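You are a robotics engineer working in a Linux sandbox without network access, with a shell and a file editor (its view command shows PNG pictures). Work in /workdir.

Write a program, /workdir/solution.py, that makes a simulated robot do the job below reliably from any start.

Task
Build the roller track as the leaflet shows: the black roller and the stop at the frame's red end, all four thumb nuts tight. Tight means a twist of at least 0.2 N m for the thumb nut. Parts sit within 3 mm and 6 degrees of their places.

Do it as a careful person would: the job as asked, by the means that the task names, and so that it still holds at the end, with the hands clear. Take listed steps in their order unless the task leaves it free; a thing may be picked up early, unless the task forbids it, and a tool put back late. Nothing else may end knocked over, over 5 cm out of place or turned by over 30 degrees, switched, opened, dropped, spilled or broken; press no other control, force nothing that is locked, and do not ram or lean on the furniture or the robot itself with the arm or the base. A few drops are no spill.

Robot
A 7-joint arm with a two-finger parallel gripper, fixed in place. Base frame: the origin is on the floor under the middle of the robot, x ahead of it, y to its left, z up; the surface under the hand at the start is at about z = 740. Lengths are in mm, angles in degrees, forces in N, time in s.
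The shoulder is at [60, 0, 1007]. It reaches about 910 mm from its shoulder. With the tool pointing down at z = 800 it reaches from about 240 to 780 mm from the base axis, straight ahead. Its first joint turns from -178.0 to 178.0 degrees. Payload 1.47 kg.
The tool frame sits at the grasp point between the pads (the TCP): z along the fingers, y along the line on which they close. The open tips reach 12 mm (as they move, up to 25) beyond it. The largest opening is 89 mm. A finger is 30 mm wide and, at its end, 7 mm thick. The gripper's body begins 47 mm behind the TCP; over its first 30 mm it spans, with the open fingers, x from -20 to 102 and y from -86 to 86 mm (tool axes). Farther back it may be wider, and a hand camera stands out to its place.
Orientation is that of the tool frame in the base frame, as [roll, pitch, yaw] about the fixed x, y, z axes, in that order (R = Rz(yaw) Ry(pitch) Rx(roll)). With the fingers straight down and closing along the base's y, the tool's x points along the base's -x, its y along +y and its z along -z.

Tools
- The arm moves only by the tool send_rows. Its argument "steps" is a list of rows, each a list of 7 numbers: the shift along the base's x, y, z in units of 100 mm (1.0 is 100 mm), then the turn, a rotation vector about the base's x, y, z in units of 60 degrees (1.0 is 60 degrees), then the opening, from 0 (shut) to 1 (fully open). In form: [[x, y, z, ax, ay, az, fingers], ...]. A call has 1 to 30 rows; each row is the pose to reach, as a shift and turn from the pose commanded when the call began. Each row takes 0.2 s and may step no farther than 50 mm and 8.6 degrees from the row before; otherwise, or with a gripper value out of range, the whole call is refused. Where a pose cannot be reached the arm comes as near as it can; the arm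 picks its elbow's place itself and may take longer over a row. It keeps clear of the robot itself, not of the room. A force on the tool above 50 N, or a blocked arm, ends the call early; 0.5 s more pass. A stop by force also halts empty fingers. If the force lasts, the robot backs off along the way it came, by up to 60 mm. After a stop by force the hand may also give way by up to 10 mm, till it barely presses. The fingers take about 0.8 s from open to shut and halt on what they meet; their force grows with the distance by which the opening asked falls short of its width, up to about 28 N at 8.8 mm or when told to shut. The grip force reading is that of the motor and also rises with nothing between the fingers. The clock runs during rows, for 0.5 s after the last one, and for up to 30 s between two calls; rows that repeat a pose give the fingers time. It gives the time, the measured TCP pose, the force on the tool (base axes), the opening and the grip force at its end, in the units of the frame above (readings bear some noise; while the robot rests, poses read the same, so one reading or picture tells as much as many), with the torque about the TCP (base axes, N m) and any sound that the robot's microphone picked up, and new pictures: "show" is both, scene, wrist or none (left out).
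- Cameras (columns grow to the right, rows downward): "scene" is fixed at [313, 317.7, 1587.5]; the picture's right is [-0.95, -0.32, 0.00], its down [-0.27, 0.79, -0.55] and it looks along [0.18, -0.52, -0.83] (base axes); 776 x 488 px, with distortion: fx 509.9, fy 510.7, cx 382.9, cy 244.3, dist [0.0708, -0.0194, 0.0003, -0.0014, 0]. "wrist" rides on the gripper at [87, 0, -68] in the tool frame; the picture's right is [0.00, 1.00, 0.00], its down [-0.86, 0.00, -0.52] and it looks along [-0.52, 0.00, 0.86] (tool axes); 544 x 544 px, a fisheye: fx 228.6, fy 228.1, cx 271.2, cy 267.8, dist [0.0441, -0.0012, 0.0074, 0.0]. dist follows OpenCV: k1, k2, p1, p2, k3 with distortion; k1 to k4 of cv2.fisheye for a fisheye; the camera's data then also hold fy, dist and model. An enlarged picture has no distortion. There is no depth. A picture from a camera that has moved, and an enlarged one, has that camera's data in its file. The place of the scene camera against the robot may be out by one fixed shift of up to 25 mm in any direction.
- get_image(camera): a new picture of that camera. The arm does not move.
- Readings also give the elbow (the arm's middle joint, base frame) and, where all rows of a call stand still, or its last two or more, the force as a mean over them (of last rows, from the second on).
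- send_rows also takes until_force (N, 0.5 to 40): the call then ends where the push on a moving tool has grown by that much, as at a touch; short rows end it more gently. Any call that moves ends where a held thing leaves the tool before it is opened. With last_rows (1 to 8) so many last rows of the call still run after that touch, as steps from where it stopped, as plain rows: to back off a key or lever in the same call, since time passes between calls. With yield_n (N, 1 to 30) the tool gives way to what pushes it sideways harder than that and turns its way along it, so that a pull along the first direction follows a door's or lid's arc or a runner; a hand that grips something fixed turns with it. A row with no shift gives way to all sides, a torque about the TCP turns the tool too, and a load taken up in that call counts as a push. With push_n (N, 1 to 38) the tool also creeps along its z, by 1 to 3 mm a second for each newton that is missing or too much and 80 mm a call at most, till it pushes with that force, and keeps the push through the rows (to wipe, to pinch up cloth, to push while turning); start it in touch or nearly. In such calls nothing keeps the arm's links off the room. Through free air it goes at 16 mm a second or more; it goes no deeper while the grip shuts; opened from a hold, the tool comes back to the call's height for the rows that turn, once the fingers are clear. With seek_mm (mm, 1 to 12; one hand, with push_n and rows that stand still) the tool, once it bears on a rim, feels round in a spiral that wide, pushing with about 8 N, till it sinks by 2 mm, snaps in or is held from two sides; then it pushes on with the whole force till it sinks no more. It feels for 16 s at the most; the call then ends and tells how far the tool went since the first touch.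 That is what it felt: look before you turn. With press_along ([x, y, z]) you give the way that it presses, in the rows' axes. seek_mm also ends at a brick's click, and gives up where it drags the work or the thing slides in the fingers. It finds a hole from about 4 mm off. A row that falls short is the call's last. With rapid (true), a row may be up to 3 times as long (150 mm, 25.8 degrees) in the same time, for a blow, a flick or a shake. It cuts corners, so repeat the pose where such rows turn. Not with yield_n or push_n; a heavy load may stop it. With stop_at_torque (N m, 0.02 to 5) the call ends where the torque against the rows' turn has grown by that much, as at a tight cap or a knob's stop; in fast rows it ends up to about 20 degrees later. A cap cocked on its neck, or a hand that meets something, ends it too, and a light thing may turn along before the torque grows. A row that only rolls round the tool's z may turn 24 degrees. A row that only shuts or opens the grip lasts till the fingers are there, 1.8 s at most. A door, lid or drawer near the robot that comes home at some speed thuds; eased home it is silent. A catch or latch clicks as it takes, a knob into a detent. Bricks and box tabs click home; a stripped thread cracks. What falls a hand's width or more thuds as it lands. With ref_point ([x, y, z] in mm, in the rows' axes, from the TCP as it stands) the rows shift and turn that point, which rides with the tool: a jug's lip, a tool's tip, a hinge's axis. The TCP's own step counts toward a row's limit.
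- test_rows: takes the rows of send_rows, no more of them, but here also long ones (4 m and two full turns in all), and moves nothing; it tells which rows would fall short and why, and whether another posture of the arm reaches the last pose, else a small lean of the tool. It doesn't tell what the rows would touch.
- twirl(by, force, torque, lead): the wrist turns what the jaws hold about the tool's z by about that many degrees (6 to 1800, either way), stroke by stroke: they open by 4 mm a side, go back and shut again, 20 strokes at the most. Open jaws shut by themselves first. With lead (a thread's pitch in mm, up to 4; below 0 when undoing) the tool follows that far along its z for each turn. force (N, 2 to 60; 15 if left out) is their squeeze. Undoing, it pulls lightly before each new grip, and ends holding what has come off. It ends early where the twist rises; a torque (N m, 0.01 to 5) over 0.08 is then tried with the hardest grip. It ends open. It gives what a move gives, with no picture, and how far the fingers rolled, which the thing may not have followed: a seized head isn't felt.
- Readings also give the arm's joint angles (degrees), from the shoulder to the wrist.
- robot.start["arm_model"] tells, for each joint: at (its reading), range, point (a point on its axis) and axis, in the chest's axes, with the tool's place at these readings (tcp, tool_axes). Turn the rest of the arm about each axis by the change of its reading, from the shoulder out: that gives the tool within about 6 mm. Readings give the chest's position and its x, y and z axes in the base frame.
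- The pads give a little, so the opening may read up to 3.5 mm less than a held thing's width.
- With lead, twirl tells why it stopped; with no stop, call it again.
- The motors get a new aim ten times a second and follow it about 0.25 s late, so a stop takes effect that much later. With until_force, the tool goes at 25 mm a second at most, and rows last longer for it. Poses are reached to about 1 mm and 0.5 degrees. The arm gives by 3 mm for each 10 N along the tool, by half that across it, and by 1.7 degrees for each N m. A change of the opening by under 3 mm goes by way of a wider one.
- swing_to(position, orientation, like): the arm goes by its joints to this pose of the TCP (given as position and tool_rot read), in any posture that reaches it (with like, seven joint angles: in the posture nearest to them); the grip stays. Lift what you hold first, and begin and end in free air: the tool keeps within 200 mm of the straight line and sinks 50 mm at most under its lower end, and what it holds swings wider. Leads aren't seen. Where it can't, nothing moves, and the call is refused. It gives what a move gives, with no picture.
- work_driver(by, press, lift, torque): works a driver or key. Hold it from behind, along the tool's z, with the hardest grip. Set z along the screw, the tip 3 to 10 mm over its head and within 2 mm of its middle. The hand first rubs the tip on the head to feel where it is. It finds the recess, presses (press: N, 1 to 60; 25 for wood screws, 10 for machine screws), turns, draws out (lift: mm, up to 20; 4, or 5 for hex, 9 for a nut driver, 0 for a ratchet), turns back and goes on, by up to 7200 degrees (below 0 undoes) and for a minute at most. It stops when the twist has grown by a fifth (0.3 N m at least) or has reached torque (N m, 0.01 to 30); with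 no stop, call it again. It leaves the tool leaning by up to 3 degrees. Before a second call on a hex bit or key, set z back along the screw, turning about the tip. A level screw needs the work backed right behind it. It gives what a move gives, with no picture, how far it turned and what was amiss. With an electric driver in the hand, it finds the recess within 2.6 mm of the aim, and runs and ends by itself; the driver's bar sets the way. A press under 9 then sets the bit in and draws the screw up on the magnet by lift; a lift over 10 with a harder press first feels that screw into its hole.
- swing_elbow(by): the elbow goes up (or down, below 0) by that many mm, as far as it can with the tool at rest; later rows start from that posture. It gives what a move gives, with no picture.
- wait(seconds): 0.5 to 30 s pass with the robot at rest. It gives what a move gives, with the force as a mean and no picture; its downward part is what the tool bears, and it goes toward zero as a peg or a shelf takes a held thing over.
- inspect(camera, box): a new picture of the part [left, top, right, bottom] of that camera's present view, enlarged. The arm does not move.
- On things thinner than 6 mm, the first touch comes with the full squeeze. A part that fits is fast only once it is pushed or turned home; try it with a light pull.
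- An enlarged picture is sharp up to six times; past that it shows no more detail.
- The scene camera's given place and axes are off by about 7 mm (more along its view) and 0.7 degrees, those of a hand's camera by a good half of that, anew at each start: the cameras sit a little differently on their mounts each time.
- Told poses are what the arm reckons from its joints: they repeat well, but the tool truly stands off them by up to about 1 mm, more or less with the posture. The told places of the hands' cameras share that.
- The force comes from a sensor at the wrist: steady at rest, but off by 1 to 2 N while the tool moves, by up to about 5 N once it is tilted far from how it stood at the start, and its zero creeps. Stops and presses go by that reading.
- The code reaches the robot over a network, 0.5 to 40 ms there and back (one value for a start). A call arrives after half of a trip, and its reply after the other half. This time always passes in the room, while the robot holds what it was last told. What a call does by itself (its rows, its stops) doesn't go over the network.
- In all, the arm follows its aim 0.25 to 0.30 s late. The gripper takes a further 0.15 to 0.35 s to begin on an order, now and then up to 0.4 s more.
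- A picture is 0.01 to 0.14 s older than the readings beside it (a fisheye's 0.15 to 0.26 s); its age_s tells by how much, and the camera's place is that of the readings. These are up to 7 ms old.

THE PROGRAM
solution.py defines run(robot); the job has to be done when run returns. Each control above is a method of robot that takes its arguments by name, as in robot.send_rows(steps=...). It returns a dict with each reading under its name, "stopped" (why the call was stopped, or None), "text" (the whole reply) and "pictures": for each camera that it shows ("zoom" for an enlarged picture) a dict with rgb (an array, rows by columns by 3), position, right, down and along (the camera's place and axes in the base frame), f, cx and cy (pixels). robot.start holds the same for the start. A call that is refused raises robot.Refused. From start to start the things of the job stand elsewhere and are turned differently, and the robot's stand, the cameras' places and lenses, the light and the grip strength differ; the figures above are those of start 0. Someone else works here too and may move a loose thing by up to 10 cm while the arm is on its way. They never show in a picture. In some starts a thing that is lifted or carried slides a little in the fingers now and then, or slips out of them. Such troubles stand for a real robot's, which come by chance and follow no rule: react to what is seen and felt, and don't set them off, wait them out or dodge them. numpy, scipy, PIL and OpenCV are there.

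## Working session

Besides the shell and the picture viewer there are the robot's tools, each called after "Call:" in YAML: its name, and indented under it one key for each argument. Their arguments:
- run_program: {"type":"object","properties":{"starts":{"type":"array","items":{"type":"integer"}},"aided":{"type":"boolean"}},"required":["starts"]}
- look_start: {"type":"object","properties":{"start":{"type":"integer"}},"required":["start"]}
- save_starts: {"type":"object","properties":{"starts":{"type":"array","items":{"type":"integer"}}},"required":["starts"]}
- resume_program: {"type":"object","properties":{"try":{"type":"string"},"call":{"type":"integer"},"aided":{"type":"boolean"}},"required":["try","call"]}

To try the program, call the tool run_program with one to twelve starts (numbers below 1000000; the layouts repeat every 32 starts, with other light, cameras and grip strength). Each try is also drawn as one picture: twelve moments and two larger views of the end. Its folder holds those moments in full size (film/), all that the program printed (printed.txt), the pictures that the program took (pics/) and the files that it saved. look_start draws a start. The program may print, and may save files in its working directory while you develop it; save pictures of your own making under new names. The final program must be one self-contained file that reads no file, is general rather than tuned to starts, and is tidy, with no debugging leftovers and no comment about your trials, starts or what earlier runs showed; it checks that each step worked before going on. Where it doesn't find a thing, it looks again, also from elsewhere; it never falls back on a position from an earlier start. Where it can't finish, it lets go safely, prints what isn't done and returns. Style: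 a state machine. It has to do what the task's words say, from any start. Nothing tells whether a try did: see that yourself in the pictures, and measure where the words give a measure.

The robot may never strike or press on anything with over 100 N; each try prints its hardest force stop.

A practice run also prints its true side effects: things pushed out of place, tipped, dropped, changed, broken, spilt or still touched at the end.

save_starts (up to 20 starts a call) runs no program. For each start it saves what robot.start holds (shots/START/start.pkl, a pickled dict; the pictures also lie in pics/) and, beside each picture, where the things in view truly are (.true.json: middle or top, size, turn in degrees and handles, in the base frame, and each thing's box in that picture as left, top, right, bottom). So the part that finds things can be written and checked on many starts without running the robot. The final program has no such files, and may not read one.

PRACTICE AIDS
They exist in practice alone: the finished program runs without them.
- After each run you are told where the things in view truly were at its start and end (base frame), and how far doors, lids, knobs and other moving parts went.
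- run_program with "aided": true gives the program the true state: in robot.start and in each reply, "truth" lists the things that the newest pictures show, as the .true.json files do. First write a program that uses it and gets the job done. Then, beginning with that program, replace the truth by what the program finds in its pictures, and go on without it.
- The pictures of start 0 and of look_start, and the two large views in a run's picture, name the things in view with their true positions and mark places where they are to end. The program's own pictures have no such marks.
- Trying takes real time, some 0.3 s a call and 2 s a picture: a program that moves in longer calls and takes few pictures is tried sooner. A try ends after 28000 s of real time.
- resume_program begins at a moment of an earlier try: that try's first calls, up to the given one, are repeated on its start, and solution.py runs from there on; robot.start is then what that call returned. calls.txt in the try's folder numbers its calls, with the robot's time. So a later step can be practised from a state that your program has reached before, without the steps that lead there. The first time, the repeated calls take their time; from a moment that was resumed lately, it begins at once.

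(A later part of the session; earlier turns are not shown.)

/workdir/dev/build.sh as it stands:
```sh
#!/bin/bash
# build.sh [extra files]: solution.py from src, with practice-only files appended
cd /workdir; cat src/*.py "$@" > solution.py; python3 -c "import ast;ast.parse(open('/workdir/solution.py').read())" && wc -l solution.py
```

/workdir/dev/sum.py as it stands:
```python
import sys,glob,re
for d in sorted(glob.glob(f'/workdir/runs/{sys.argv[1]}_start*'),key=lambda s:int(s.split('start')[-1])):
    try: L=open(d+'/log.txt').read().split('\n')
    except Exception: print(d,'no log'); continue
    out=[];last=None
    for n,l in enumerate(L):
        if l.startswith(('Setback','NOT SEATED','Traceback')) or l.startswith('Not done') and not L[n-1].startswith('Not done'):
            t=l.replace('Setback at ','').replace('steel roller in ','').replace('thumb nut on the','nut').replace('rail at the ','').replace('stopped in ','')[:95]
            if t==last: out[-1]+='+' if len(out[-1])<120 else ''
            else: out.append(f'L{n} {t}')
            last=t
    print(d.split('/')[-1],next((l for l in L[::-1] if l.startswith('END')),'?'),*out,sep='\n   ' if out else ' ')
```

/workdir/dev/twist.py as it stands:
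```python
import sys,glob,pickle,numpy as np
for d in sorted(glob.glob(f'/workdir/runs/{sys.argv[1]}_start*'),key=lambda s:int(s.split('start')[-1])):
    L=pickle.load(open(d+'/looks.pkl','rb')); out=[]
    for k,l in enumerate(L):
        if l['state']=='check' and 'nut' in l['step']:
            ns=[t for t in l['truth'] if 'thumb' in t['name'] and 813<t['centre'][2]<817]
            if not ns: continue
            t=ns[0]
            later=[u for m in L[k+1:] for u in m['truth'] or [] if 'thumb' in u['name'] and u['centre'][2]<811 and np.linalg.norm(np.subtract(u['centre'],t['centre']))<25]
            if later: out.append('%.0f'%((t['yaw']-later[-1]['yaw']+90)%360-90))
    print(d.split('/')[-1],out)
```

View /workdir/v/a.png

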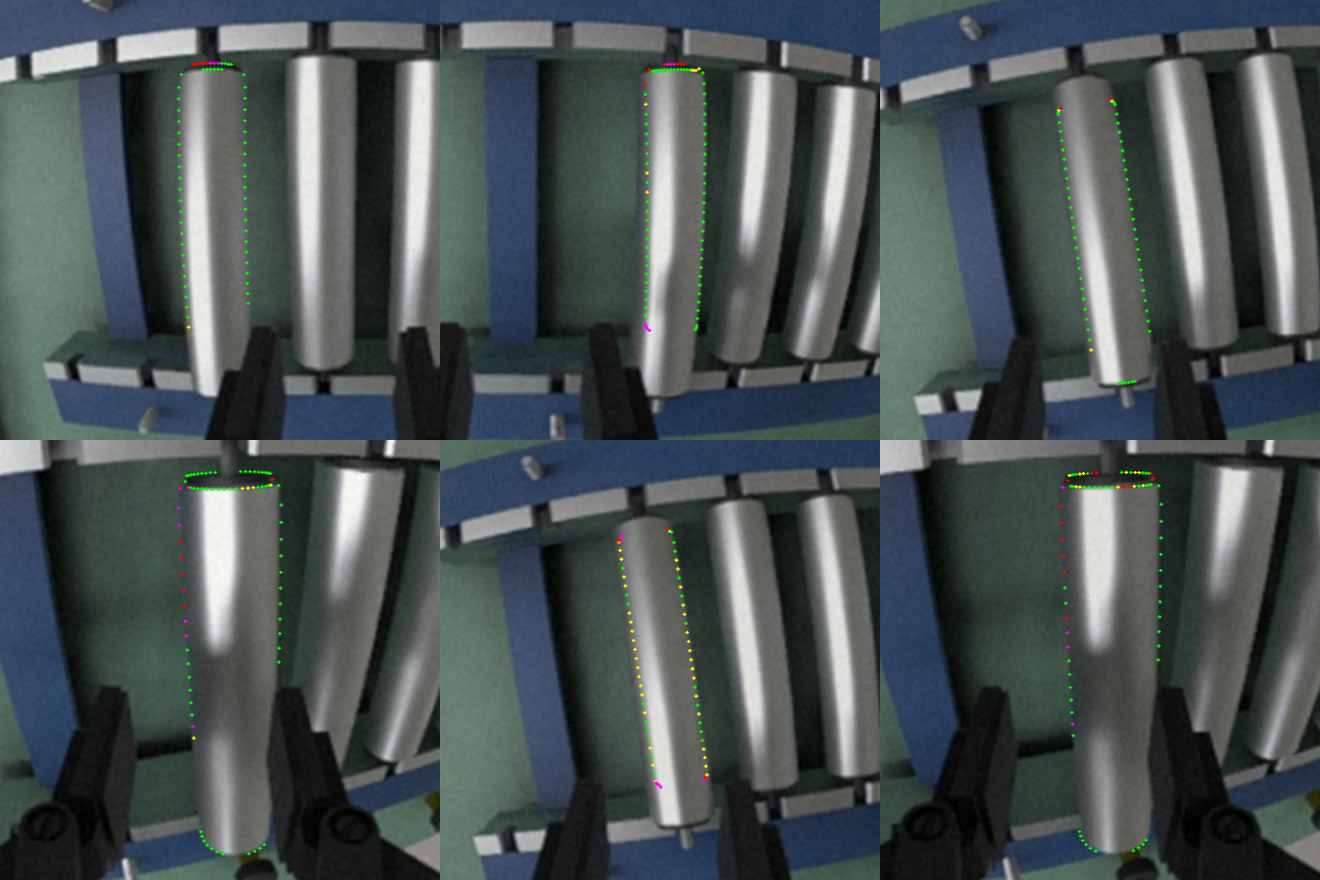

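```bash
cd /workdir; python3 dev/sum.py 020 | cut -c1-130 | head -70; python3 dev/sum.py 021 | cut -c1-130 | grep -v "^   L\([6-9][0-9][0-9]\|1[0-9][0-9][0-9]\)" | head -70
```

```text
020_start0 END 812.8
020_start1
   END 855.3
   L555 nut near plain end: the frame is not to be seen.+++++
   L659 nut near plain end: the arm fell short.+
020_start3
   END 865.0
   L46 slot 1: the arm fell short.
   L80 slot 2: the arm fell short.
   L158 slot 5: row 2: the held thing left the tool; the commanded pose is now the measured one.
   L564 nut near red end: the arm fell short.+
020_start4
   END 821.7
   L589 nut near plain end: the hand can't bring the part to its seat as it holds it.
020_start8 END 779.0
020_start9 END 790.9
020_start10
   END 1546.3
   L73 slot 2: the arm fell short.
   L236 stop in slot 8: no part is in sight that the hand can take.
   L290 stop in slot 8: no such part was found within reach.+++++++++++
   L888 Not done: stop in slot 8.
020_start11
   END 864.5
   L181 slot 6: the arm fell short.
   L518 nut near red end: the fingers didn't close on the part.
020_start12
   END 793.9
   L565 nut near plain end: the part is not to be seen in the fingers.
   L580 nut near plain end: the arm fell short.+
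   L631 nut near plain end: the part is not to be seen in the fingers.
   L646 nut near plain end: the arm fell short.
   L659 nut near plain end: the hand can't bring the part to its seat as it holds it.
   L698 nut near plain end: the arm fell short.+++
   L776 Not done: nut near plain end.
020_start13
   END 814.9
   L243 stop in slot 8: the arm fell short.
020_start14
   END 946.5
   L252 far rail: row 7: the held thing left the tool; the commanded pose is now the measured one.
   L568 nut near plain end: no part is in sight that the hand can take.
   L598 nut near plain end: the arm fell short.
   L611 nut near plain end: the hand can't bring the part to its seat as it holds it.+
   L659 nut near plain end: the arm fell short.
   L672 nut near plain end: the hand can't bring the part to its seat as it holds it.++
   L719 nut near plain end: the part is not to be seen in the fingers.
   L739 nut near plain end: the nut doesn't go onto its stud.
020_start23
   END 998.4
   L46 slot 1: the arm fell short.
   L141 slot 4: the arm fell short.
   L175 slot 5: the arm fell short.
   L217 slot 6: the arm fell short.
   L255 black roller in slot 7: the arm fell short.
   L289 stop in slot 8: the arm fell short.
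   L712 nut near plain end: the arm fell short.+++
   L790 nut near plain end: the hand can't bring the part to its seat as it holds it.
021_start10
   END 1600.4
   L577 nut near plain end: no part is in sight that the hand can take.+
021_start12
   END 827.6
   L26 slot 1: no part is in sight that the hand can take.
   L279 far rail: row 3: the held thing left the tool; the commanded pose is now the measured one.
021_start17
   END 864.0
   L307 nut far red end: the fingers didn't close on the part.
021_start18 END 763.8
021_start19
   END 829.7
   L243 stop in slot 8: the part doesn't go onto its seat.
021_start21 END 826.7
021_start22 END 770.6
021_start24
   END 798.6
   L566 nut near plain end: the nut doesn't go onto its stud.
021_start25
   END 809.5
   L566 nut near plain end: the nut doesn't go onto its stud.
021_start26
   END 794.7
   L553 nut near plain end: the fingers didn't close on the part.
021_start27
   END 535.0
   L192 slot 6: the part doesn't meet its seat.++++
   L305 slot 6: the part doesn't sit in its place.
   L321 slot 6: no part is in sight that the hand can take.+++++
   L432 Not done: slot 6.
021_start29 END 905.0
```

```bash
cd /workdir; dev/build.sh dev/trace.py; cp -r src /tmp/src_024
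```

```text
1762 solution.py
```

Call:
run_program:
  starts: [27,28,30,31,47,48,52,34,37,38,39,33]
  aided: true

```text
start 27: the program ran to its end; ended at 786 s after 445 calls; force stops 0; side effects: none; picture: runs/024_start27/film.png
truly, at the start (base frame, mm): track frame middle [613.0, 287.0, 773.0], turned -48.0 degrees; steel roller middle [215.0, 445.0, 763.0], turned 32.0 degrees; steel roller middle [260.0, 473.0, 763.0], turned 32.0 degrees; steel roller middle [349.0, 530.0, 763.0], turned 32.0 degrees; steel roller middle [394.0, 559.0, 763.0], turned 32.0 degrees; steel roller middle [439.0, 587.0, 763.0], turned 32.0 degrees; steel roller middle [483.0, 616.0, 763.0], turned 32.0 degrees; brake roller middle [304.0, 502.0, 763.0], turned 32.0 degrees; end stop middle [845.0, -32.0, 774.0], turned -50.0 degrees; guide rail middle [713.0, 35.0, 750.0], turned -134.0 degrees; guide rail middle [772.0, 13.0, 750.0], turned 45.0 degrees; thumb nut middle [339.0, 290.0, 755.0], turned 38.0 degrees; thumb nut middle [446.0, 183.0, 755.0], turned -7.0 degrees; thumb nut middle [550.0, 50.0, 755.0], turned -125.0 degrees; thumb nut middle [592.0, 11.0, 755.0], turned -50.0 degrees
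truly, at the end (base frame, mm): track frame middle [613.0, 286.0, 773.0], turned -48.0 degrees; steel roller middle [508.0, 404.0, 781.0], turned -48.0 degrees; steel roller middle [537.0, 371.0, 781.0], turned -48.0 degrees; steel roller middle [567.0, 339.0, 781.0], turned -48.0 degrees; steel roller middle [595.0, 305.0, 781.0], turned -48.0 degrees; steel roller middle [625.0, 273.0, 781.0], turned -48.0 degrees; steel roller middle [655.0, 241.0, 781.0], turned -48.0 degrees; brake roller middle [685.0, 208.0, 781.0], turned -48.0 degrees; end stop middle [715.0, 175.0, 797.0], turned -48.0 degrees; guide rail middle [679.0, 350.0, 800.0], turned -48.0 degrees; guide rail middle [542.0, 227.0, 800.0], turned 132.0 degrees; thumb nut middle [756.0, 271.0, 809.0], turned -12.0 degrees; thumb nut middle [608.0, 435.0, 809.0], turned -21.0 degrees; thumb nut middle [613.0, 143.0, 809.0], turned -147.0 degrees; thumb nut middle [466.0, 306.0, 809.0], turned -38.0 degrees; roller rack middle [348.0, 530.0, 755.0], turned 33.0 degrees
done 14

start 28: the program ran to its end; ended at 809 s after 436 calls; force stops 0; side effects: none; picture: runs/024_start28/film.png
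truly, at the start (base frame, mm): track frame middle [588.0, 255.0, 773.0], turned -46.0 degrees; steel roller middle [209.0, 433.0, 763.0], turned 34.0 degrees; steel roller middle [253.0, 462.0, 763.0], turned 34.0 degrees; steel roller middle [341.0, 521.0, 763.0], turned 34.0 degrees; steel roller middle [385.0, 551.0, 763.0], turned 34.0 degrees; steel roller middle [429.0, 580.0, 763.0], turned 34.0 degrees; steel roller middle [473.0, 610.0, 763.0], turned 34.0 degrees; brake roller middle [297.0, 492.0, 763.0], turned 34.0 degrees; end stop middle [853.0, -21.0, 774.0], turned -64.0 degrees; guide rail middle [742.0, 62.0, 750.0], turned 45.0 degrees; guide rail middle [772.0, 13.0, 750.0], turned 45.0 degrees; thumb nut middle [361.0, 255.0, 755.0], turned -25.0 degrees; thumb nut middle [409.0, 151.0, 755.0], turned -89.0 degrees; thumb nut middle [504.0, 63.0, 755.0], turned -61.0 degrees; thumb nut middle [570.0, 3.0, 755.0], turned 8.0 degrees
truly, at the end (base frame, mm): track frame middle [588.0, 255.0, 773.0], turned -46.0 degrees; steel roller middle [480.0, 370.0, 781.0], turned -46.0 degrees; steel roller middle [510.0, 337.0, 781.0], turned -46.0 degrees; steel roller middle [540.0, 306.0, 781.0], turned -46.0 degrees; steel roller middle [571.0, 274.0, 781.0], turned -46.0 degrees; steel roller middle [602.0, 243.0, 781.0], turned -46.0 degrees; steel roller middle [632.0, 210.0, 781.0], turned -46.0 degrees; brake roller middle [663.0, 178.0, 781.0], turned -46.0 degrees; end stop middle [693.0, 147.0, 797.0], turned -47.0 degrees; guide rail middle [653.0, 321.0, 800.0], turned -46.0 degrees; guide rail middle [521.0, 194.0, 800.0], turned 134.0 degrees; thumb nut middle [580.0, 403.0, 809.0], turned -61.0 degrees; thumb nut middle [441.0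, 271.0, 809.0], turned 8.0 degrees; roller rack middle [340.0, 521.0, 755.0], turned 34.0 degrees; roller track leaflet middle [801.0, 412.0, 873.0], turned -44.0 degrees
done 14

start 30: the program ran to its end; ended at 782 s after 418 calls; force stops 0; side effects: none; picture: runs/024_start30/film.png
truly, at the start (base frame, mm): track frame middle [471.0, -232.0, 773.0], turned -93.0 degrees; steel roller middle [322.0, 112.0, 763.0], turned 4.0 degrees; steel roller middle [375.0, 115.0, 763.0], turned 4.0 degrees; steel roller middle [481.0, 122.0, 763.0], turned 4.0 degrees; steel roller middle [533.0, 125.0, 763.0], turned 4.0 degrees; steel roller middle [586.0, 128.0, 763.0], turned 4.0 degrees; steel roller middle [639.0, 131.0, 763.0], turned 4.0 degrees; brake roller middle [428.0, 118.0, 763.0], turned 4.0 degrees; end stop middle [563.0, -608.0, 774.0], turned -81.0 degrees; guide rail middle [401.0, -460.0, 750.0], turned 2.0 degrees; guide rail middle [398.0, -536.0, 750.0], turned -2.0 degrees; thumb nut middle [282.0, -52.0, 755.0], turned -115.0 degrees; thumb nut middle [296.0, -220.0, 755.0], turned -48.0 degrees; thumb nut middle [280.0, -307.0, 755.0], turned -139.0 degrees; thumb nut middle [295.0, -365.0, 755.0], turned 109.0 degrees; roller track leaflet middle [736.0, -333.0, 873.0], turned -96.0 degrees
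truly, at the end (base frame, mm): track frame middle [472.0, -233.0, 773.0], turned -93.0 degrees; steel roller middle [478.0, -119.0, 781.0], turned -93.0 degrees; steel roller middle [476.0, -163.0, 781.0], turned -93.0 degrees; steel roller middle [481.0, -75.0, 781.0], turned -93.0 degrees; steel roller middle [473.0, -208.0, 781.0], turned -93.0 degrees; steel roller middle [471.0, -252.0, 781.0], turned -93.0 degrees; steel roller middle [468.0, -295.0, 781.0], turned -93.0 degrees; brake roller middle [467.0, -340.0, 781.0], turned -93.0 degrees; end stop middle [464.0, -384.0, 797.0], turned -93.0 degrees; guide rail middle [564.0, -235.0, 800.0], turned -93.0 degrees; guide rail middle [381.0, -225.0, 800.0], turned 87.0 degrees; thumb nut middle [574.0, -125.0, 809.0], turned -60.0 degrees; thumb nut middle [370.0, -334.0, 809.0], turned -166.0 degrees; thumb nut middle [382.0, -115.0, 809.0], turned 99.0 degrees; roller rack middle [480.0, 122.0, 755.0], turned 4.0 degrees; roller track leaflet middle [736.0, -333.0, 873.0], turned -96.0 degrees
done 14

start 31: the program ran to its end; ended at 883 s after 461 calls; force stops 0; side effects: none; picture: runs/024_start31/film.png
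truly, at the start (base frame, mm): track frame middle [561.0, 250.0, 773.0], turned -38.0 degrees; steel roller middle [219.0, 441.0, 763.0], turned 33.0 degrees; steel roller middle [263.0, 470.0, 763.0], turned 33.0 degrees; steel roller middle [352.0, 528.0, 763.0], turned 33.0 degrees; steel roller middle [396.0, 557.0, 763.0], turned 33.0 degrees; steel roller middle [441.0, 586.0, 763.0], turned 33.0 degrees; steel roller middle [485.0, 615.0, 763.0], turned 33.0 degrees; brake roller middle [308.0, 499.0, 763.0], turned 33.0 degrees; end stop middle [866.0, -3.0, 774.0], turned -24.0 degrees; guide rail middle [728.0, 80.0, 750.0], turned 41.0 degrees; guide rail middle [775.0, 31.0, 750.0], turned 45.0 degrees; thumb nut middle [259.0, 294.0, 755.0], turned -26.0 degrees; thumb nut middle [400.0, 150.0, 755.0], turned -131.0 degrees; thumb nut middle [433.0, 102.0, 755.0], turned -60.0 degrees; thumb nut middle [532.0, 42.0, 755.0], turned -19.0 degrees; roller rack middle [351.0, 528.0, 755.0], turned 33.0 degrees
truly, at the end (base frame, mm): track frame middle [561.0, 250.0, 773.0], turned -38.0 degrees; steel roller middle [437.0, 348.0, 781.0], turned -38.0 degrees; steel roller middle [472.0, 321.0, 781.0], turned -38.0 degrees; steel roller middle [506.0, 294.0, 781.0], turned -38.0 degrees; steel roller middle [541.0, 266.0, 781.0], turned -38.0 degrees; steel roller middle [576.0, 239.0, 781.0], turned -38.0 degrees; steel roller middle [611.0, 211.0, 781.0], turned -38.0 degrees; brake roller middle [646.0, 184.0, 781.0], turned 142.0 degrees; end stop middle [681.0, 158.0, 797.0], turned -38.0 degrees; guide rail middle [615.0, 325.0, 800.0], turned -38.0 degrees; guide rail middle [502.0, 180.0, 800.0], turned 142.0 degrees; thumb nut middle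 [413.0, 244.0, 809.0], turned -76.0 degrees; thumb nut middle [704.0, 260.0, 809.0], turned -162.0 degrees; thumb nut middle [531.0, 395.0, 809.0], turned -69.0 degrees; thumb nut middle [586.0, 109.0, 809.0], turned -46.0 degrees; roller rack middle [350.0, 527.0, 755.0], turned 33.0 degrees
done 14

start 47: the program ran to its end; ended at 785 s after 420 calls; force stops 0; side effects: none; picture: runs/024_start47/film.png
truly, at the start (base frame, mm): track frame middle [572.0, 255.0, 773.0], turned -43.0 degrees; steel roller middle [184.0, 316.0, 763.0], turned 42.0 degrees; steel roller middle [223.0, 351.0, 763.0], turned 42.0 degrees; steel roller middle [302.0, 422.0, 763.0], turned 42.0 degrees; steel roller middle [341.0, 457.0, 763.0], turned 42.0 degrees; steel roller middle [381.0, 492.0, 763.0], turned 42.0 degrees; steel roller middle [420.0, 528.0, 763.0], turned 42.0 degrees; brake roller middle [263.0, 386.0, 763.0], turned 42.0 degrees; end stop middle [753.0, -128.0, 774.0], turned -54.0 degrees; guide rail middle [741.0, 71.0, 750.0], turned 45.0 degrees; guide rail middle [736.0, -22.0, 750.0], turned 45.0 degrees; thumb nut middle [347.0, 133.0, 755.0], turned 173.0 degrees; thumb nut middle [403.0, 173.0, 755.0], turned -97.0 degrees; thumb nut middle [433.0, 54.0, 755.0], turned 146.0 degrees; thumb nut middle [582.0, 26.0, 755.0], turned -16.0 degrees
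truly, at the end (base frame, mm): track frame middle [572.0, 255.0, 773.0], turned -43.0 degrees; steel roller middle [490.0, 333.0, 781.0], turned -43.0 degrees; steel roller middle [522.0, 304.0, 781.0], turned -43.0 degrees; steel roller middle [458.0, 364.0, 781.0], turned -44.0 degrees; steel roller middle [555.0, 273.0, 781.0], turned -43.0 degrees; steel roller middle [586.0, 244.0, 781.0], turned -43.0 degrees; steel roller middle [617.0, 213.0, 781.0], turned -43.0 degrees; brake roller middle [650.0, 182.0, 781.0], turned -43.0 degrees; end stop middle [682.0, 151.0, 797.0], turned -43.0 degrees; guide rail middle [507.0, 190.0, 800.0], turned 137.0 degrees; guide rail middle [634.0, 324.0, 800.0], turned -43.0 degrees; thumb nut middle [716.0, 252.0, 809.0], turned 133.0 degrees; thumb nut middle [556.0, 403.0, 809.0], turned 137.0 degrees; thumb nut middle [424.0, 263.0, 809.0], turned -18.0 degrees; roller rack middle [301.0, 421.0, 755.0], turned 42.0 degrees; roller track leaflet middle [657.0, 518.0, 873.0], turned -45.0 degrees
done 14

start 48: the program ran to its end; ended at 778 s after 417 calls; force stops 0; side effects: none; picture: runs/024_start48/film.png
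truly, at the start (base frame, mm): track frame middle [528.0, -210.0, 773.0], turned -97.0 degrees; steel roller middle [328.0, 88.0, 763.0], turned 12.0 degrees; steel roller middle [380.0, 99.0, 763.0], turned 12.0 degrees; steel roller middle [483.0, 122.0, 763.0], turned 12.0 degrees; steel roller middle [535.0, 134.0, 763.0], turned 12.0 degrees; steel roller middle [587.0, 145.0, 763.0], turned 12.0 degrees; steel roller middle [638.0, 156.0, 763.0], turned 12.0 degrees; brake roller middle [431.0, 111.0, 763.0], turned 12.0 degrees; end stop middle [480.0, -612.0, 774.0], turned -78.0 degrees; guide rail middle [483.0, -446.0, 750.0], turned 3.0 degrees; guide rail middle [477.0, -526.0, 750.0], turned 1.0 degrees; thumb nut middle [329.0, -72.0, 755.0], turned -38.0 degrees; thumb nut middle [318.0, -136.0, 755.0], turned 80.0 degrees; thumb nut middle [364.0, -249.0, 755.0], turned -98.0 degrees; thumb nut middle [320.0, -367.0, 755.0], turned 65.0 degrees; roller rack middle [482.0, 122.0, 755.0], turned 12.0 degrees
truly, at the end (base frame, mm): track frame middle [528.0, -210.0, 773.0], turned -97.0 degrees; steel roller middle [548.0, -54.0, 781.0], turned -97.0 degrees; steel roller middle [543.0, -98.0, 781.0], turned -98.0 degrees; steel roller middle [537.0, -141.0, 781.0], turned -97.0 degrees; steel roller middle [532.0, -185.0, 781.0], turned -97.0 degrees; steel roller middle [525.0, -228.0, 781.0], turned -97.0 degrees; steel roller middle [520.0, -272.0, 781.0], turned -97.0 degrees; brake roller middle [514.0, -316.0, 781.0], turned -97.0 degrees; end stop middle [508.0, -360.0, 797.0], turned -97.0 degrees; guide rail middle [620.0, -220.0, 800.0], turned -98.0 degrees; guide rail middle [438.0, -195.0, 800.0], turned 82.0 degrees; thumb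 nut middle [609.0, -328.0, 809.0], turned -90.0 degrees; thumb nut middle [638.0, -110.0, 809.0], turned 69.0 degrees; thumb nut middle [419.0, -303.0, 809.0], turned -126.0 degrees; thumb nut middle [447.0, -85.0, 809.0], turned 81.0 degrees; roller rack middle [482.0, 122.0, 755.0], turned 12.0 degrees
done 14

start 52: the program ran to its end; ended at 201 s after 109 calls; force stops 0; side effects: none; picture: runs/024_start52/film.png
truly, at the start (base frame, mm): track frame middle [630.0, 189.0, 773.0], turned -39.0 degrees; steel roller middle [330.0, 341.0, 763.0], turned 42.0 degrees; steel roller middle [370.0, 376.0, 763.0], turned 42.0 degrees; steel roller middle [449.0, 447.0, 763.0], turned 42.0 degrees; steel roller middle [489.0, 482.0, 763.0], turned 42.0 degrees; steel roller middle [529.0, 517.0, 763.0], turned 42.0 degrees; steel roller middle [568.0, 552.0, 763.0], turned 42.0 degrees; brake roller middle [410.0, 412.0, 763.0], turned 42.0 degrees; end stop middle [898.0, -95.0, 774.0], turned -35.0 degrees; guide rail middle [741.0, -62.0, 750.0], turned 45.0 degrees; guide rail middle [804.0, -84.0, 750.0], turned 46.0 degrees; thumb nut middle [410.0, 179.0, 755.0], turned 39.0 degrees; thumb nut middle [544.0, 5.0, 755.0], turned 76.0 degrees; thumb nut middle [612.0, -36.0, 755.0], turned -30.0 degrees; thumb nut middle [562.0, -95.0, 755.0], turned 100.0 degrees
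truly, at the end (base frame, mm): track frame middle [630.0, 189.0, 773.0], turned -39.0 degrees; steel roller middle [542.0, 261.0, 781.0], turned -39.0 degrees; steel roller middle [507.0, 288.0, 781.0], turned -39.0 degrees; steel roller middle [449.0, 447.0, 763.0], turned 42.0 degrees; steel roller middle [489.0, 482.0, 763.0], turned 42.0 degrees; steel roller middle [529.0, 517.0, 763.0], turned 42.0 degrees; steel roller middle [568.0, 552.0, 763.0], turned 42.0 degrees; brake roller middle [410.0, 412.0, 763.0], turned 42.0 degrees; guide rail middle [741.0, -62.0, 750.0], turned 45.0 degrees; guide rail middle [804.0, -84.0, 750.0], turned 46.0 degrees; thumb nut middle [410.0, 179.0, 755.0], turned 39.0 degrees; thumb nut middle [544.0, 5.0, 755.0], turned 76.0 degrees; thumb nut middle [612.0, -36.0, 755.0], turned -30.0 degrees; thumb nut middle [562.0, -95.0, 755.0], turned 100.0 degrees; roller rack middle [449.0, 446.0, 755.0], turned 42.0 degrees; tier plate middle [223.0, 598.0, 755.0], turned -45.0 degrees
done 2

start 34: the program ran to its end; ended at 774 s after 420 calls; force stops 0; side effects: none; picture: runs/024_start34/film.png
truly, at the start (base frame, mm): track frame middle [498.0, -229.0, 773.0], turned -100.0 degrees; steel roller middle [310.0, 105.0, 763.0], turned 3.0 degrees; steel roller middle [362.0, 108.0, 763.0], turned 3.0 degrees; steel roller middle [468.0, 114.0, 763.0], turned 3.0 degrees; steel roller middle [521.0, 117.0, 763.0], turned 3.0 degrees; steel roller middle [574.0, 120.0, 763.0], turned 3.0 degrees; steel roller middle [627.0, 123.0, 763.0], turned 3.0 degrees; brake roller middle [415.0, 111.0, 763.0], turned 3.0 degrees; end stop middle [556.0, -633.0, 774.0], turned -79.0 degrees; guide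 rail middle [497.0, -470.0, 750.0], turned 3.0 degrees; guide rail middle [455.0, -536.0, 750.0], turned 0.0 degrees; thumb nut middle [306.0, -184.0, 755.0], turned -146.0 degrees; thumb nut middle [311.0, -366.0, 755.0], turned -48.0 degrees; thumb nut middle [293.0, -294.0, 755.0], turned -165.0 degrees; thumb nut middle [281.0, -433.0, 755.0], turned -87.0 degrees; roller rack middle [468.0, 114.0, 755.0], turned 3.0 degrees
truly, at the end (base frame, mm): track frame middle [498.0, -229.0, 773.0], turned -100.0 degrees; steel roller middle [518.0, -118.0, 781.0], turned -100.0 degrees; steel roller middle [510.0, -161.0, 781.0], turned -100.0 degrees; steel roller middle [526.0, -75.0, 781.0], turned -100.0 degrees; steel roller middle [503.0, -205.0, 781.0], turned -100.0 degrees; steel roller middle [495.0, -247.0, 781.0], turned -100.0 degrees; steel roller middle [487.0, -291.0, 781.0], turned -100.0 degrees; brake roller middle [479.0, -335.0, 781.0], turned -100.0 degrees; end stop middle [472.0, -378.0, 797.0], turned -100.0 degrees; guide rail middle [589.0, -243.0, 800.0], turned -100.0 degrees; guide rail middle [407.0, -211.0, 800.0], turned 80.0 degrees; thumb nut middle [574.0, -351.0, 809.0], turned -178.0 degrees; thumb nut middle [385.0, -318.0, 809.0], turned -59.0 degrees; thumb nut middle [612.0, -135.0, 809.0], turned -152.0 degrees; thumb nut middle [423.0, -101.0, 809.0], turned -63.0 degrees; roller rack middle [467.0, 114.0, 755.0], turned 3.0 degrees
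done 14

start 37: the program ran to its end; ended at 768 s after 416 calls; force stops 0; side effects: none; picture: runs/024_start37/film.png
truly, at the start (base frame, mm): track frame middle [502.0, -228.0, 773.0], turned -90.0 degrees; steel roller middle [320.0, 134.0, 763.0], turned -2.0 degrees; steel roller middle [373.0, 132.0, 763.0], turned -2.0 degrees; steel roller middle [479.0, 128.0, 763.0], turned -2.0 degrees; steel roller middle [532.0, 126.0, 763.0], turned -2.0 degrees; steel roller middle [585.0, 123.0, 763.0], turned -2.0 degrees; steel roller middle [638.0, 121.0, 763.0], turned -2.0 degrees; brake roller middle [426.0, 130.0, 763.0], turned -2.0 degrees; end stop middle [468.0, -596.0, 774.0], turned -96.0 degrees; guide rail middle [480.0, -464.0, 750.0], turned 1.0 degrees; guide rail middle [433.0, -527.0, 750.0], turned 1.0 degrees; thumb nut middle [291.0, -148.0, 755.0], turned -110.0 degrees; thumb nut middle [303.0, -225.0, 755.0], turned -89.0 degrees; thumb nut middle [317.0, -293.0, 755.0], turned 77.0 degrees; thumb nut middle [353.0, -385.0, 755.0], turned -78.0 degrees; roller rack middle [478.0, 128.0, 755.0], turned -2.0 degrees
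truly, at the end (base frame, mm): track frame middle [502.0, -228.0, 773.0], turned -90.0 degrees; steel roller middle [502.0, -115.0, 781.0], turned -90.0 degrees; steel roller middle [502.0, -159.0, 781.0], turned -90.0 degrees; steel roller middle [502.0, -71.0, 781.0], turned -90.0 degrees; steel roller middle [502.0, -202.0, 781.0], turned -90.0 degrees; steel roller middle [502.0, -247.0, 781.0], turned -90.0 degrees; steel roller middle [502.0, -290.0, 781.0], turned -90.0 degrees; brake roller middle [502.0, -335.0, 781.0], turned -90.0 degrees; end stop middle [502.0, -379.0, 797.0], turned -90.0 degrees; guide rail middle [594.0, -226.0, 800.0], turned -90.0 degrees; guide rail middle [410.0, -226.0, 800.0], turned 90.0 degrees; thumb nut middle [598.0, -335.0, 809.0], turned -136.0 degrees; thumb nut middle [597.0, -115.0, 809.0], turned -90.0 degrees; thumb nut middle [406.0, -335.0, 809.0], turned 52.0 degrees; thumb nut middle [405.0, -115.0, 809.0], turned 34.0 degrees; roller rack middle [478.0, 128.0, 755.0], turned -2.0 degrees
done 14

start 38: the program ran to its end; ended at 938 s after 498 calls; force stops 0; side effects: none; picture: runs/024_start38/film.png
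truly, at the start (base frame, mm): track frame middle [593.0, 279.0, 773.0], turned -42.0 degrees; steel roller middle [245.0, 378.0, 763.0], turned 45.0 degrees; steel roller middle [282.0, 416.0, 763.0], turned 45.0 degrees; steel roller middle [357.0, 491.0, 763.0], turned 45.0 degrees; steel roller middle [394.0, 529.0, 763.0], turned 45.0 degrees; steel roller middle [432.0, 566.0, 763.0], turned 45.0 degrees; steel roller middle [469.0, 604.0, 763.0], turned 45.0 degrees; brake roller middle [320.0, 453.0, 763.0], turned 45.0 degrees; end stop middle [920.0, 65.0, 774.0], turned -58.0 degrees; guide rail middle [731.0, 67.0, 750.0], turned -134.0 degrees; guide rail middle [785.0, 31.0, 750.0], turned 45.0 degrees; thumb nut middle [431.0, 211.0, 755.0], turned -7.0 degrees; thumb nut middle [421.0, 134.0, 755.0], turned 150.0 degrees; thumb nut middle [542.0, 61.0, 755.0], turned 51.0 degrees; thumb nut middle [476.0, 80.0, 755.0], turned -83.0 degrees
truly, at the end (base frame, mm): track frame middle [593.0, 279.0, 773.0], turned -42.0 degrees; steel roller middle [509.0, 356.0, 781.0], turned -42.0 degrees; steel roller middle [477.0, 386.0, 781.0], turned -42.0 degrees; steel roller middle [542.0, 326.0, 781.0], turned -42.0 degrees; steel roller middle [574.0, 297.0, 781.0], turned -42.0 degrees; steel roller middle [607.0, 267.0, 781.0], turned -42.0 degrees; steel roller middle [640.0, 237.0, 781.0], turned -43.0 degrees; brake roller middle [672.0, 207.0, 781.0], turned -42.0 degrees; end stop middle [705.0, 178.0, 797.0], turned -42.0 degrees; guide rail middle [651.0, 349.0, 800.0], turned -42.0 degrees; guide rail middle [528.0, 212.0, 800.0], turned 138.0 degrees; thumb nut middle [607.0, 136.0, 809.0], turned -61.0 degrees; thumb nut middle [444.0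, 284.0, 809.0], turned 42.0 degrees; thumb nut middle [574.0, 426.0, 809.0], turned -97.0 degrees; roller rack middle [357.0, 491.0, 755.0], turned 45.0 degrees; roller track leaflet middle [764.0, 522.0, 873.0], turned -40.0 degrees
done 14

start 39: the program ran to its end; ended at 778 s after 425 calls; force stops 0; side effects: none; picture: runs/024_start39/film.png
truly, at the start (base frame, mm): track frame middle [513.0, -172.0, 773.0], turned 78.0 degrees; steel roller middle [301.0, 202.0, 763.0], turned -14.0 degrees; steel roller middle [352.0, 189.0, 763.0], turned -14.0 degrees; steel roller middle [455.0, 164.0, 763.0], turned -14.0 degrees; steel roller middle [507.0, 152.0, 763.0], turned -14.0 degrees; steel roller middle [558.0, 140.0, 763.0], turned -14.0 degrees; steel roller middle [610.0, 127.0, 763.0], turned -14.0 degrees; brake roller middle [404.0, 177.0, 763.0], turned -14.0 degrees; end stop middle [489.0, -592.0, 774.0], turned -86.0 degrees; guide rail middle [434.0, -429.0, 750.0], turned 0.0 degrees; guide rail middle [477.0, -488.0, 750.0], turned -1.0 degrees; thumb nut middle [292.0, -49.0, 755.0], turned 43.0 degrees; thumb nut middle [288.0, -115.0, 755.0], turned 87.0 degrees; thumb nut middle [316.0, -166.0, 755.0], turned -31.0 degrees; thumb nut middle [329.0, -232.0, 755.0], turned -20.0 degrees
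truly, at the end (base frame, mm): track frame middle [512.0, -172.0, 773.0], turned 78.0 degrees; steel roller middle [489.0, -282.0, 781.0], turned -102.0 degrees; steel roller middle [500.0, -239.0, 781.0], turned -102.0 degrees; steel roller middle [481.0, -326.0, 781.0], turned -102.0 degrees; steel roller middle [508.0, -196.0, 781.0], turned -102.0 degrees; steel roller middle [516.0, -153.0, 781.0], turned -102.0 degrees; steel roller middle [526.0, -110.0, 781.0], turned -102.0 degrees; brake roller middle [535.0, -67.0, 781.0], turned -102.0 degrees; end stop middle [545.0, -25.0, 797.0], turned -102.0 degrees; guide rail middle [601.0, -194.0, 800.0], turned -102.0 degrees; guide rail middle [422.0, -156.0, 800.0], turned 78.0 degrees; thumb nut middle [628.0, -87.0, 809.0], turned 9.0 degrees; thumb nut middle [583.0, -302.0, 809.0], turned 51.0 degrees; thumb nut middle [440.0, -47.0, 809.0], turned -36.0 degrees; thumb nut middle [395.0, -263.0, 809.0], turned -56.0 degrees; stop holder middle [489.0, -592.0, 753.0], turned -86.0 degrees
done 14

start 33: the program ran to its end; ended at 806 s after 448 calls; force stops 0; side effects: none; picture: runs/024_start33/film.png
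truly, at the start (base frame, mm): track frame middle [494.0, -252.0, 773.0], turned -92.0 degrees; steel roller middle [284.0, 38.0, 763.0], turned 7.0 degrees; steel roller middle [337.0, 45.0, 763.0], turned 7.0 degrees; steel roller middle [442.0, 57.0, 763.0], turned 7.0 degrees; steel roller middle [495.0, 63.0, 763.0], turned 7.0 degrees; steel roller middle [547.0, 69.0, 763.0], turned 7.0 degrees; steel roller middle [600.0, 76.0, 763.0], turned 7.0 degrees; brake roller middle [390.0, 51.0, 763.0], turned 7.0 degrees; end stop middle [550.0, -670.0, 774.0], turned -109.0 degrees; guide rail middle [383.0, -507.0, 750.0], turned -4.0 degrees; guide rail middle [385.0, -580.0, 750.0], turned 2.0 degrees; thumb nut middle [296.0, -173.0, 755.0], turned 20.0 degrees; thumb nut middle [242.0, -109.0, 755.0], turned -50.0 degrees; thumb nut middle [260.0, -341.0, 755.0], turned 112.0 degrees; thumb nut middle [249.0, -422.0, 755.0], turned -59.0 degrees
truly, at the end (base frame, mm): track frame middle [494.0, -252.0, 773.0], turned -92.0 degrees; steel roller middle [499.0, -95.0, 781.0], turned -92.0 degrees; steel roller middle [498.0, -139.0, 781.0], turned -92.0 degrees; steel roller middle [496.0, -183.0, 781.0], turned -91.0 degrees; steel roller middle [495.0, -227.0, 781.0], turned -92.0 degrees; steel roller middle [494.0, -271.0, 781.0], turned -92.0 degrees; steel roller middle [492.0, -314.0, 781.0], turned -92.0 degrees; brake roller middle [491.0, -359.0, 781.0], turned -91.0 degrees; end stop middle [491.0, -403.0, 797.0], turned -92.0 degrees; guide rail middle [586.0, -252.0, 800.0], turned -91.0 degrees; guide rail middle [403.0, -247.0, 800.0], turned 88.0 degrees; thumb nut middle [593.0, -142.0, 809.0], turned 12.0 degrees; thumb nut middle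 [395.0, -356.0, 809.0], turned 99.0 degrees; thumb nut middle [401.0, -136.0, 809.0], turned -40.0 degrees; roller rack middle [441.0, 57.0, 755.0], turned 7.0 degrees; roller track leaflet middle [744.0, -284.0, 873.0], turned -95.0 degrees
done 14
```

```bash
cd /workdir; python3 dev/sum.py 024 | cut -c1-140; python3 dev/twist.py 024; grep -n "" runs/024_start52/log.txt | sed -n '70,135p' | sed 's/ q \[.*\] S/ S/' | cut -c1-210
```

```text
024_start27 END 785.9
024_start28 END 809.0
024_start30 END 782.5
024_start31
   END 882.8
   L132 slot 4: row 7: the held thing left the tool; the commanded pose is now the measured one.
   L261 black roller in slot 7: row 2: the held thing left the tool; the commanded pose is now the meas
   L627 nut near plain end: no part is in sight that the hand can take.
024_start33 END 806.5
024_start34 END 773.8
024_start37 END 768.5
024_start38
   END 937.8
   L306 near rail: the part is not to be seen in the fingers.++
024_start39 END 778.2
024_start47 END 785.3
024_start48 END 777.8
024_start52
   END 200.6
   L88 slot 3: the arm fell short.++++++++++++
   L240 Not done: slot 3.
024_start27 ['31', '30', '28']
024_start28 ['32', '34', '32']
024_start30 ['34', '36', '34']
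024_start31 ['29', '31', '30']
024_start33 ['26', '28', '26']
024_start34 ['30', '31', '31']
024_start37 ['29', '30', '29']
024_start38 ['35', '35', '34']
024_start39 ['34', '36', '35']
024_start47 ['31', '32', '30']
024_start48 ['30', '32', '30']
024_start52 []
70:  #40 t71.7 n1  [541.4 260.7 794. ] [51.5 -0.  -0.2] e [0.1 0.  0. ] F [-0.2  0.2 -0.1] T [-0.03 -0.04  0.  ] w 32.7 0.0 S472  
71:== check | steel roller in slot 2 
72:  #41 t73.6 n5  [552.5 186.8 854.4] [51.5 -0.  -0.2] e [-0.1 -0.1  0.5] F [-0.2 -0.3 -0.1] T [ 0.01 -0.02  0.  ] w 32.7 0.0 S460  
73:  #42 LOOK 12
74:      fit track q0.93 s226 (626.4 191.4 740.2 | 0.00 -0.02 -38.68) moved (-0.4 0.1 0.2 | 0.00 -0.02 -0.05) 0.1s
75:      fit STEEL_ROLLER q0.55 s23 (541.1 262.4 781.2 | -0.02 -0.01 51.35) moved (2.1 1.0 0.0 | 0.00 -0.00 0.03) 0.0s
76:      fit STEEL_ROLLER q0.38 s4 (541.3 261.3 787.1 | 0.00 4.52 51.54) moved (1.4 0.2 0.0 | 0.00 -0.00 0.21) 0.0s
77:      fit STEEL_ROLLER q0.57 s24 (539.8 259.8 787.1 | -0.03 -4.53 51.47) moved (-0.7 0.3 0.0 | 0.00 -0.01 0.14) 0.0s
78:      fit STEEL_ROLLER q0.69 s37 (539.5 258.4 793.2 | -0.02 -0.01 51.66) moved (-2.0 -0.3 0.0 | 0.00 -0.01 0.33) 0.0s
79:  #43 t75.8 n5  [466.6 256.1 853.3] [51.5  0.  -0.3] e [-0.   0.6 -0.6] F [-0.7 -0.1 -0.3] T [ 0.02 -0.02  0.01] w 32.7 0.0 S415  
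80:  #44 LOOK 13
81:      fit track q0.90 s200 (626.7 191.0 740.1 | 0.02 0.00 -38.69) moved (0.5 -0.1 0.1 | 0.02 0.00 -0.01) 0.1s
82:      fit STEEL_ROLLER q0.85 s56 (539.9 258.9 781.1 | 0.00 -0.02 51.35) moved (-1.2 0.2 0.0 | -0.00 -0.00 0.04) 0.0s
83:      fit STEEL_ROLLER q0.71 s34 (540.4 262.0 787.0 | -0.05 4.49 50.66) moved (1.5 1.8 -0.0 | -0.00 -0.02 -0.65) 0.0s
84:      fit STEEL_ROLLER q0.46 s13 (538.9 260.3 787.0 | -0.03 -4.53 51.76) moved (-0.8 1.8 -0.0 | -0.00 0.01 0.44) 0.0s
85:      fit STEEL_ROLLER q0.42 s9 (536.6 260.3 793.1 | 0.00 -0.01 51.51) moved (-2.2 3.6 -0.0 | -0.00 0.00 0.20) 0.0s
86:== approach | steel roller in slot 3 
87:  #45 t79.2 n13  [449.9 440.4 880.3] [129.6  -0.1  -0. ] e [ 2.3 -5.2 44.4] F [ 0.2 -0.1 -0.1] T [0.   0.02 0.  ] w 39.6 0.1 S526 STOP short 
88:!! SETBACK the arm fell short
89:Setback at steel roller in slot 3: the arm fell short.
90:== recover | steel roller in slot 3 
91:  #46 t80.1 n1  [449.9 440.4 880.4] [129.6  -0.1  -0. ] e [0.  0.  0.1] F [0.  0.1 0.1] T [-0.04  0.02  0.01] w 32.7 0.1 S526  
92:  #47 t81.1 n3  [450.6 439.6 897.3] [129.6  -0.1  -0.1] e [  0.7  -0.8 -33. ] F [ 0.  -0.2  0. ] T [0.02 0.   0.  ] w 32.7 0.0 S530 STOP short 
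93:== hunt | steel roller in slot 3 
94:  #48 t84.6 n13  [417.2 402.3 889.9] [48.4 20.1  0.2] e [ 0.4 -0.7 -0.1] F [-0.3 -0.1 -0.1] T [ 0.   -0.05 -0.01] w 32.7 0.0 S392  
95:  #49 LOOK 14
96:      fit track q0.92 s222 (627.8 190.3 740.3 | -0.03 -0.00 -38.72) moved (1.2 0.2 0.3 | -0.03 -0.00 -0.03) 0.1s
97:      parts 0.4s slot0 slot1 slot2 slot3
98:== approach | steel roller in slot 3 
99:  #50 t88.6 n13  [447.3 444.1 880.5] [128.7   0.8  -0.2] e [-0.6 -1.3 44.6] F [-0.4 -0.1  0. ] T [ 0.02 -0.06  0.  ] w 39.6 0.1 S526 STOP short 
100:!! SETBACK the arm fell short
101:Setback at steel roller in slot 3: the arm fell short.
102:== recover | steel roller in slot 3 
103:  #51 t90.1 n1  [447.2 443.9 880.4] [128.7   0.8  -0.3] e [-0.1 -0.2 -0.1] F [-0.   0.  -0.1] T [ 0.   -0.03  0.  ] w 32.7 0.1 S525  
104:  #52 t91.1 n3  [448.9 442.3 897.6] [128.7   0.8  -0.3] e [  1.6  -1.8 -32.9] F [ 0.1 -0.1 -0.3] T [0.01 0.02 0.  ] w 32.7 0.0 S529 STOP short 
105:== hunt | steel roller in slot 3 
106:  #53 t93.6 n8  [447.6 390.7 890. ] [88.4 20.   0.3] e [-1.   0.3  0. ] F [-0.2 -0.1  0.1] T [ 0.05 -0.06 -0.02] w 32.7 0.0 S430  
107:  #54 LOOK 15
108:      fit track q0.94 s186 (627.1 190.9 740.1 | -0.01 0.01 -38.67) moved (-0.8 0.0 0.1 | -0.01 0.01 0.05) 0.1s
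109:      parts 0.4s slot0 slot1 slot2 slot3
110:== approach | steel roller in slot 3 
111:  #55 t97.0 n9  [449.  443.3 858.2] [130.6   0.3  -0.3] e [ 1.5 -2.1 22.3] F [-0.4  0.4 -0.1] T [-0.07 -0.07  0.  ] w 39.6 0.0 S522 STOP short 
112:!! SETBACK the arm fell short
113:Setback at steel roller in slot 3: the arm fell short.
114:== recover | steel roller in slot 3 
115:  #56 t98.2 n1  [448.9 443.3 858. ] [130.6   0.3  -0.3] e [-0.1  0.  -0.2] F [-0.2 -0.   0.1] T [-0.02 -0.03  0.  ] w 32.7 0.1 S521  
116:  #57 t99.2 n3  [450.2 442.  883.3] [130.1   0.4  -0.2] e [  1.2  -1.3 -24.9] F [-0.2  0.3 -0.3] T [-0.04 -0.04 -0.01] w 32.7 0.0 S527 STOP short 
117:== hunt | steel roller in slot 3 
118:  #58 t103.7 n18  [400.7 433.  890.5] [ 8.6 20.  -0.3] e [ 0.3 -0.   0.5] F [-0.1  0.  -0.4] T [-0.01 -0.05  0.  ] w 32.7 0.0 S431  
119:  #59 LOOK 16
120:      fit track q0.83 s213 (627.0 190.2 740.5 | -0.03 0.03 -38.86) moved (0.3 -0.6 0.5 | -0.03 0.03 -0.19) 0.1s
121:      parts 0.4s slot0 slot1 slot2 slot3
122:== approach | steel roller in slot 3 
123:  #60 t108.8 n18  [446.5 444.2 880.5] [126.1   0.8  -0.2] e [-1.4 -0.8 44.6] F [-0.3  0.1 -0.1] T [-0.02 -0.04  0.01] w 39.6 0.1 S525 STOP short 
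124:!! SETBACK the arm fell short
125:Setback at steel roller in slot 3: the arm fell short.
126:== recover | steel roller in slot 3 
127:  #61 t109.7 n1  [446.6 444.2 880.6] [126.1   0.8  -0.3] e [0.1 0.  0.1] F [-0.2  0.1 -0. ] T [-0.02 -0.05  0.01] w 32.7 0.1 S525  
128:  #62 t110.7 n3  [447.7 442.9 897.6] [126.1   0.9  -0.2] e [  1.2  -1.3 -32.9] F [-0.4 -0.1  0.1] T [ 0.01 -0.05  0.  ] w 32.7 0.0 S529 STOP short 
129:== hunt | steel roller in slot 3 
130:  #63 t114.2 n13  [417.  403.5 889.8] [48.3 20.1  0.1] e [ 0.2  0.5 -0.2] F [-0.1 -0.2  0.2] T [ 0.02 -0.02  0.  ] w 32.7 0.1 S393  
131:  #64 LOOK 17
132:      fit track q0.92 s221 (627.6 190.7 740.3 | -0.03 -0.00 -38.70) moved (0.2 0.7 0.3 | -0.03 -0.00 0.16) 0.1s
133:      parts 0.4s slot0 slot1 slot2 slot3
134:== approach | steel roller in slot 3 
135:  #65 t118.4 n13  [447.6 443.8 880.9] [128.5   0.6  -0.2] e [-0.  -1.7 45. ] F [ 0.2 -0.2  0. ] T [0.03 0.02 0.  ] w 39.6 0.1 S526 STOP short 
```

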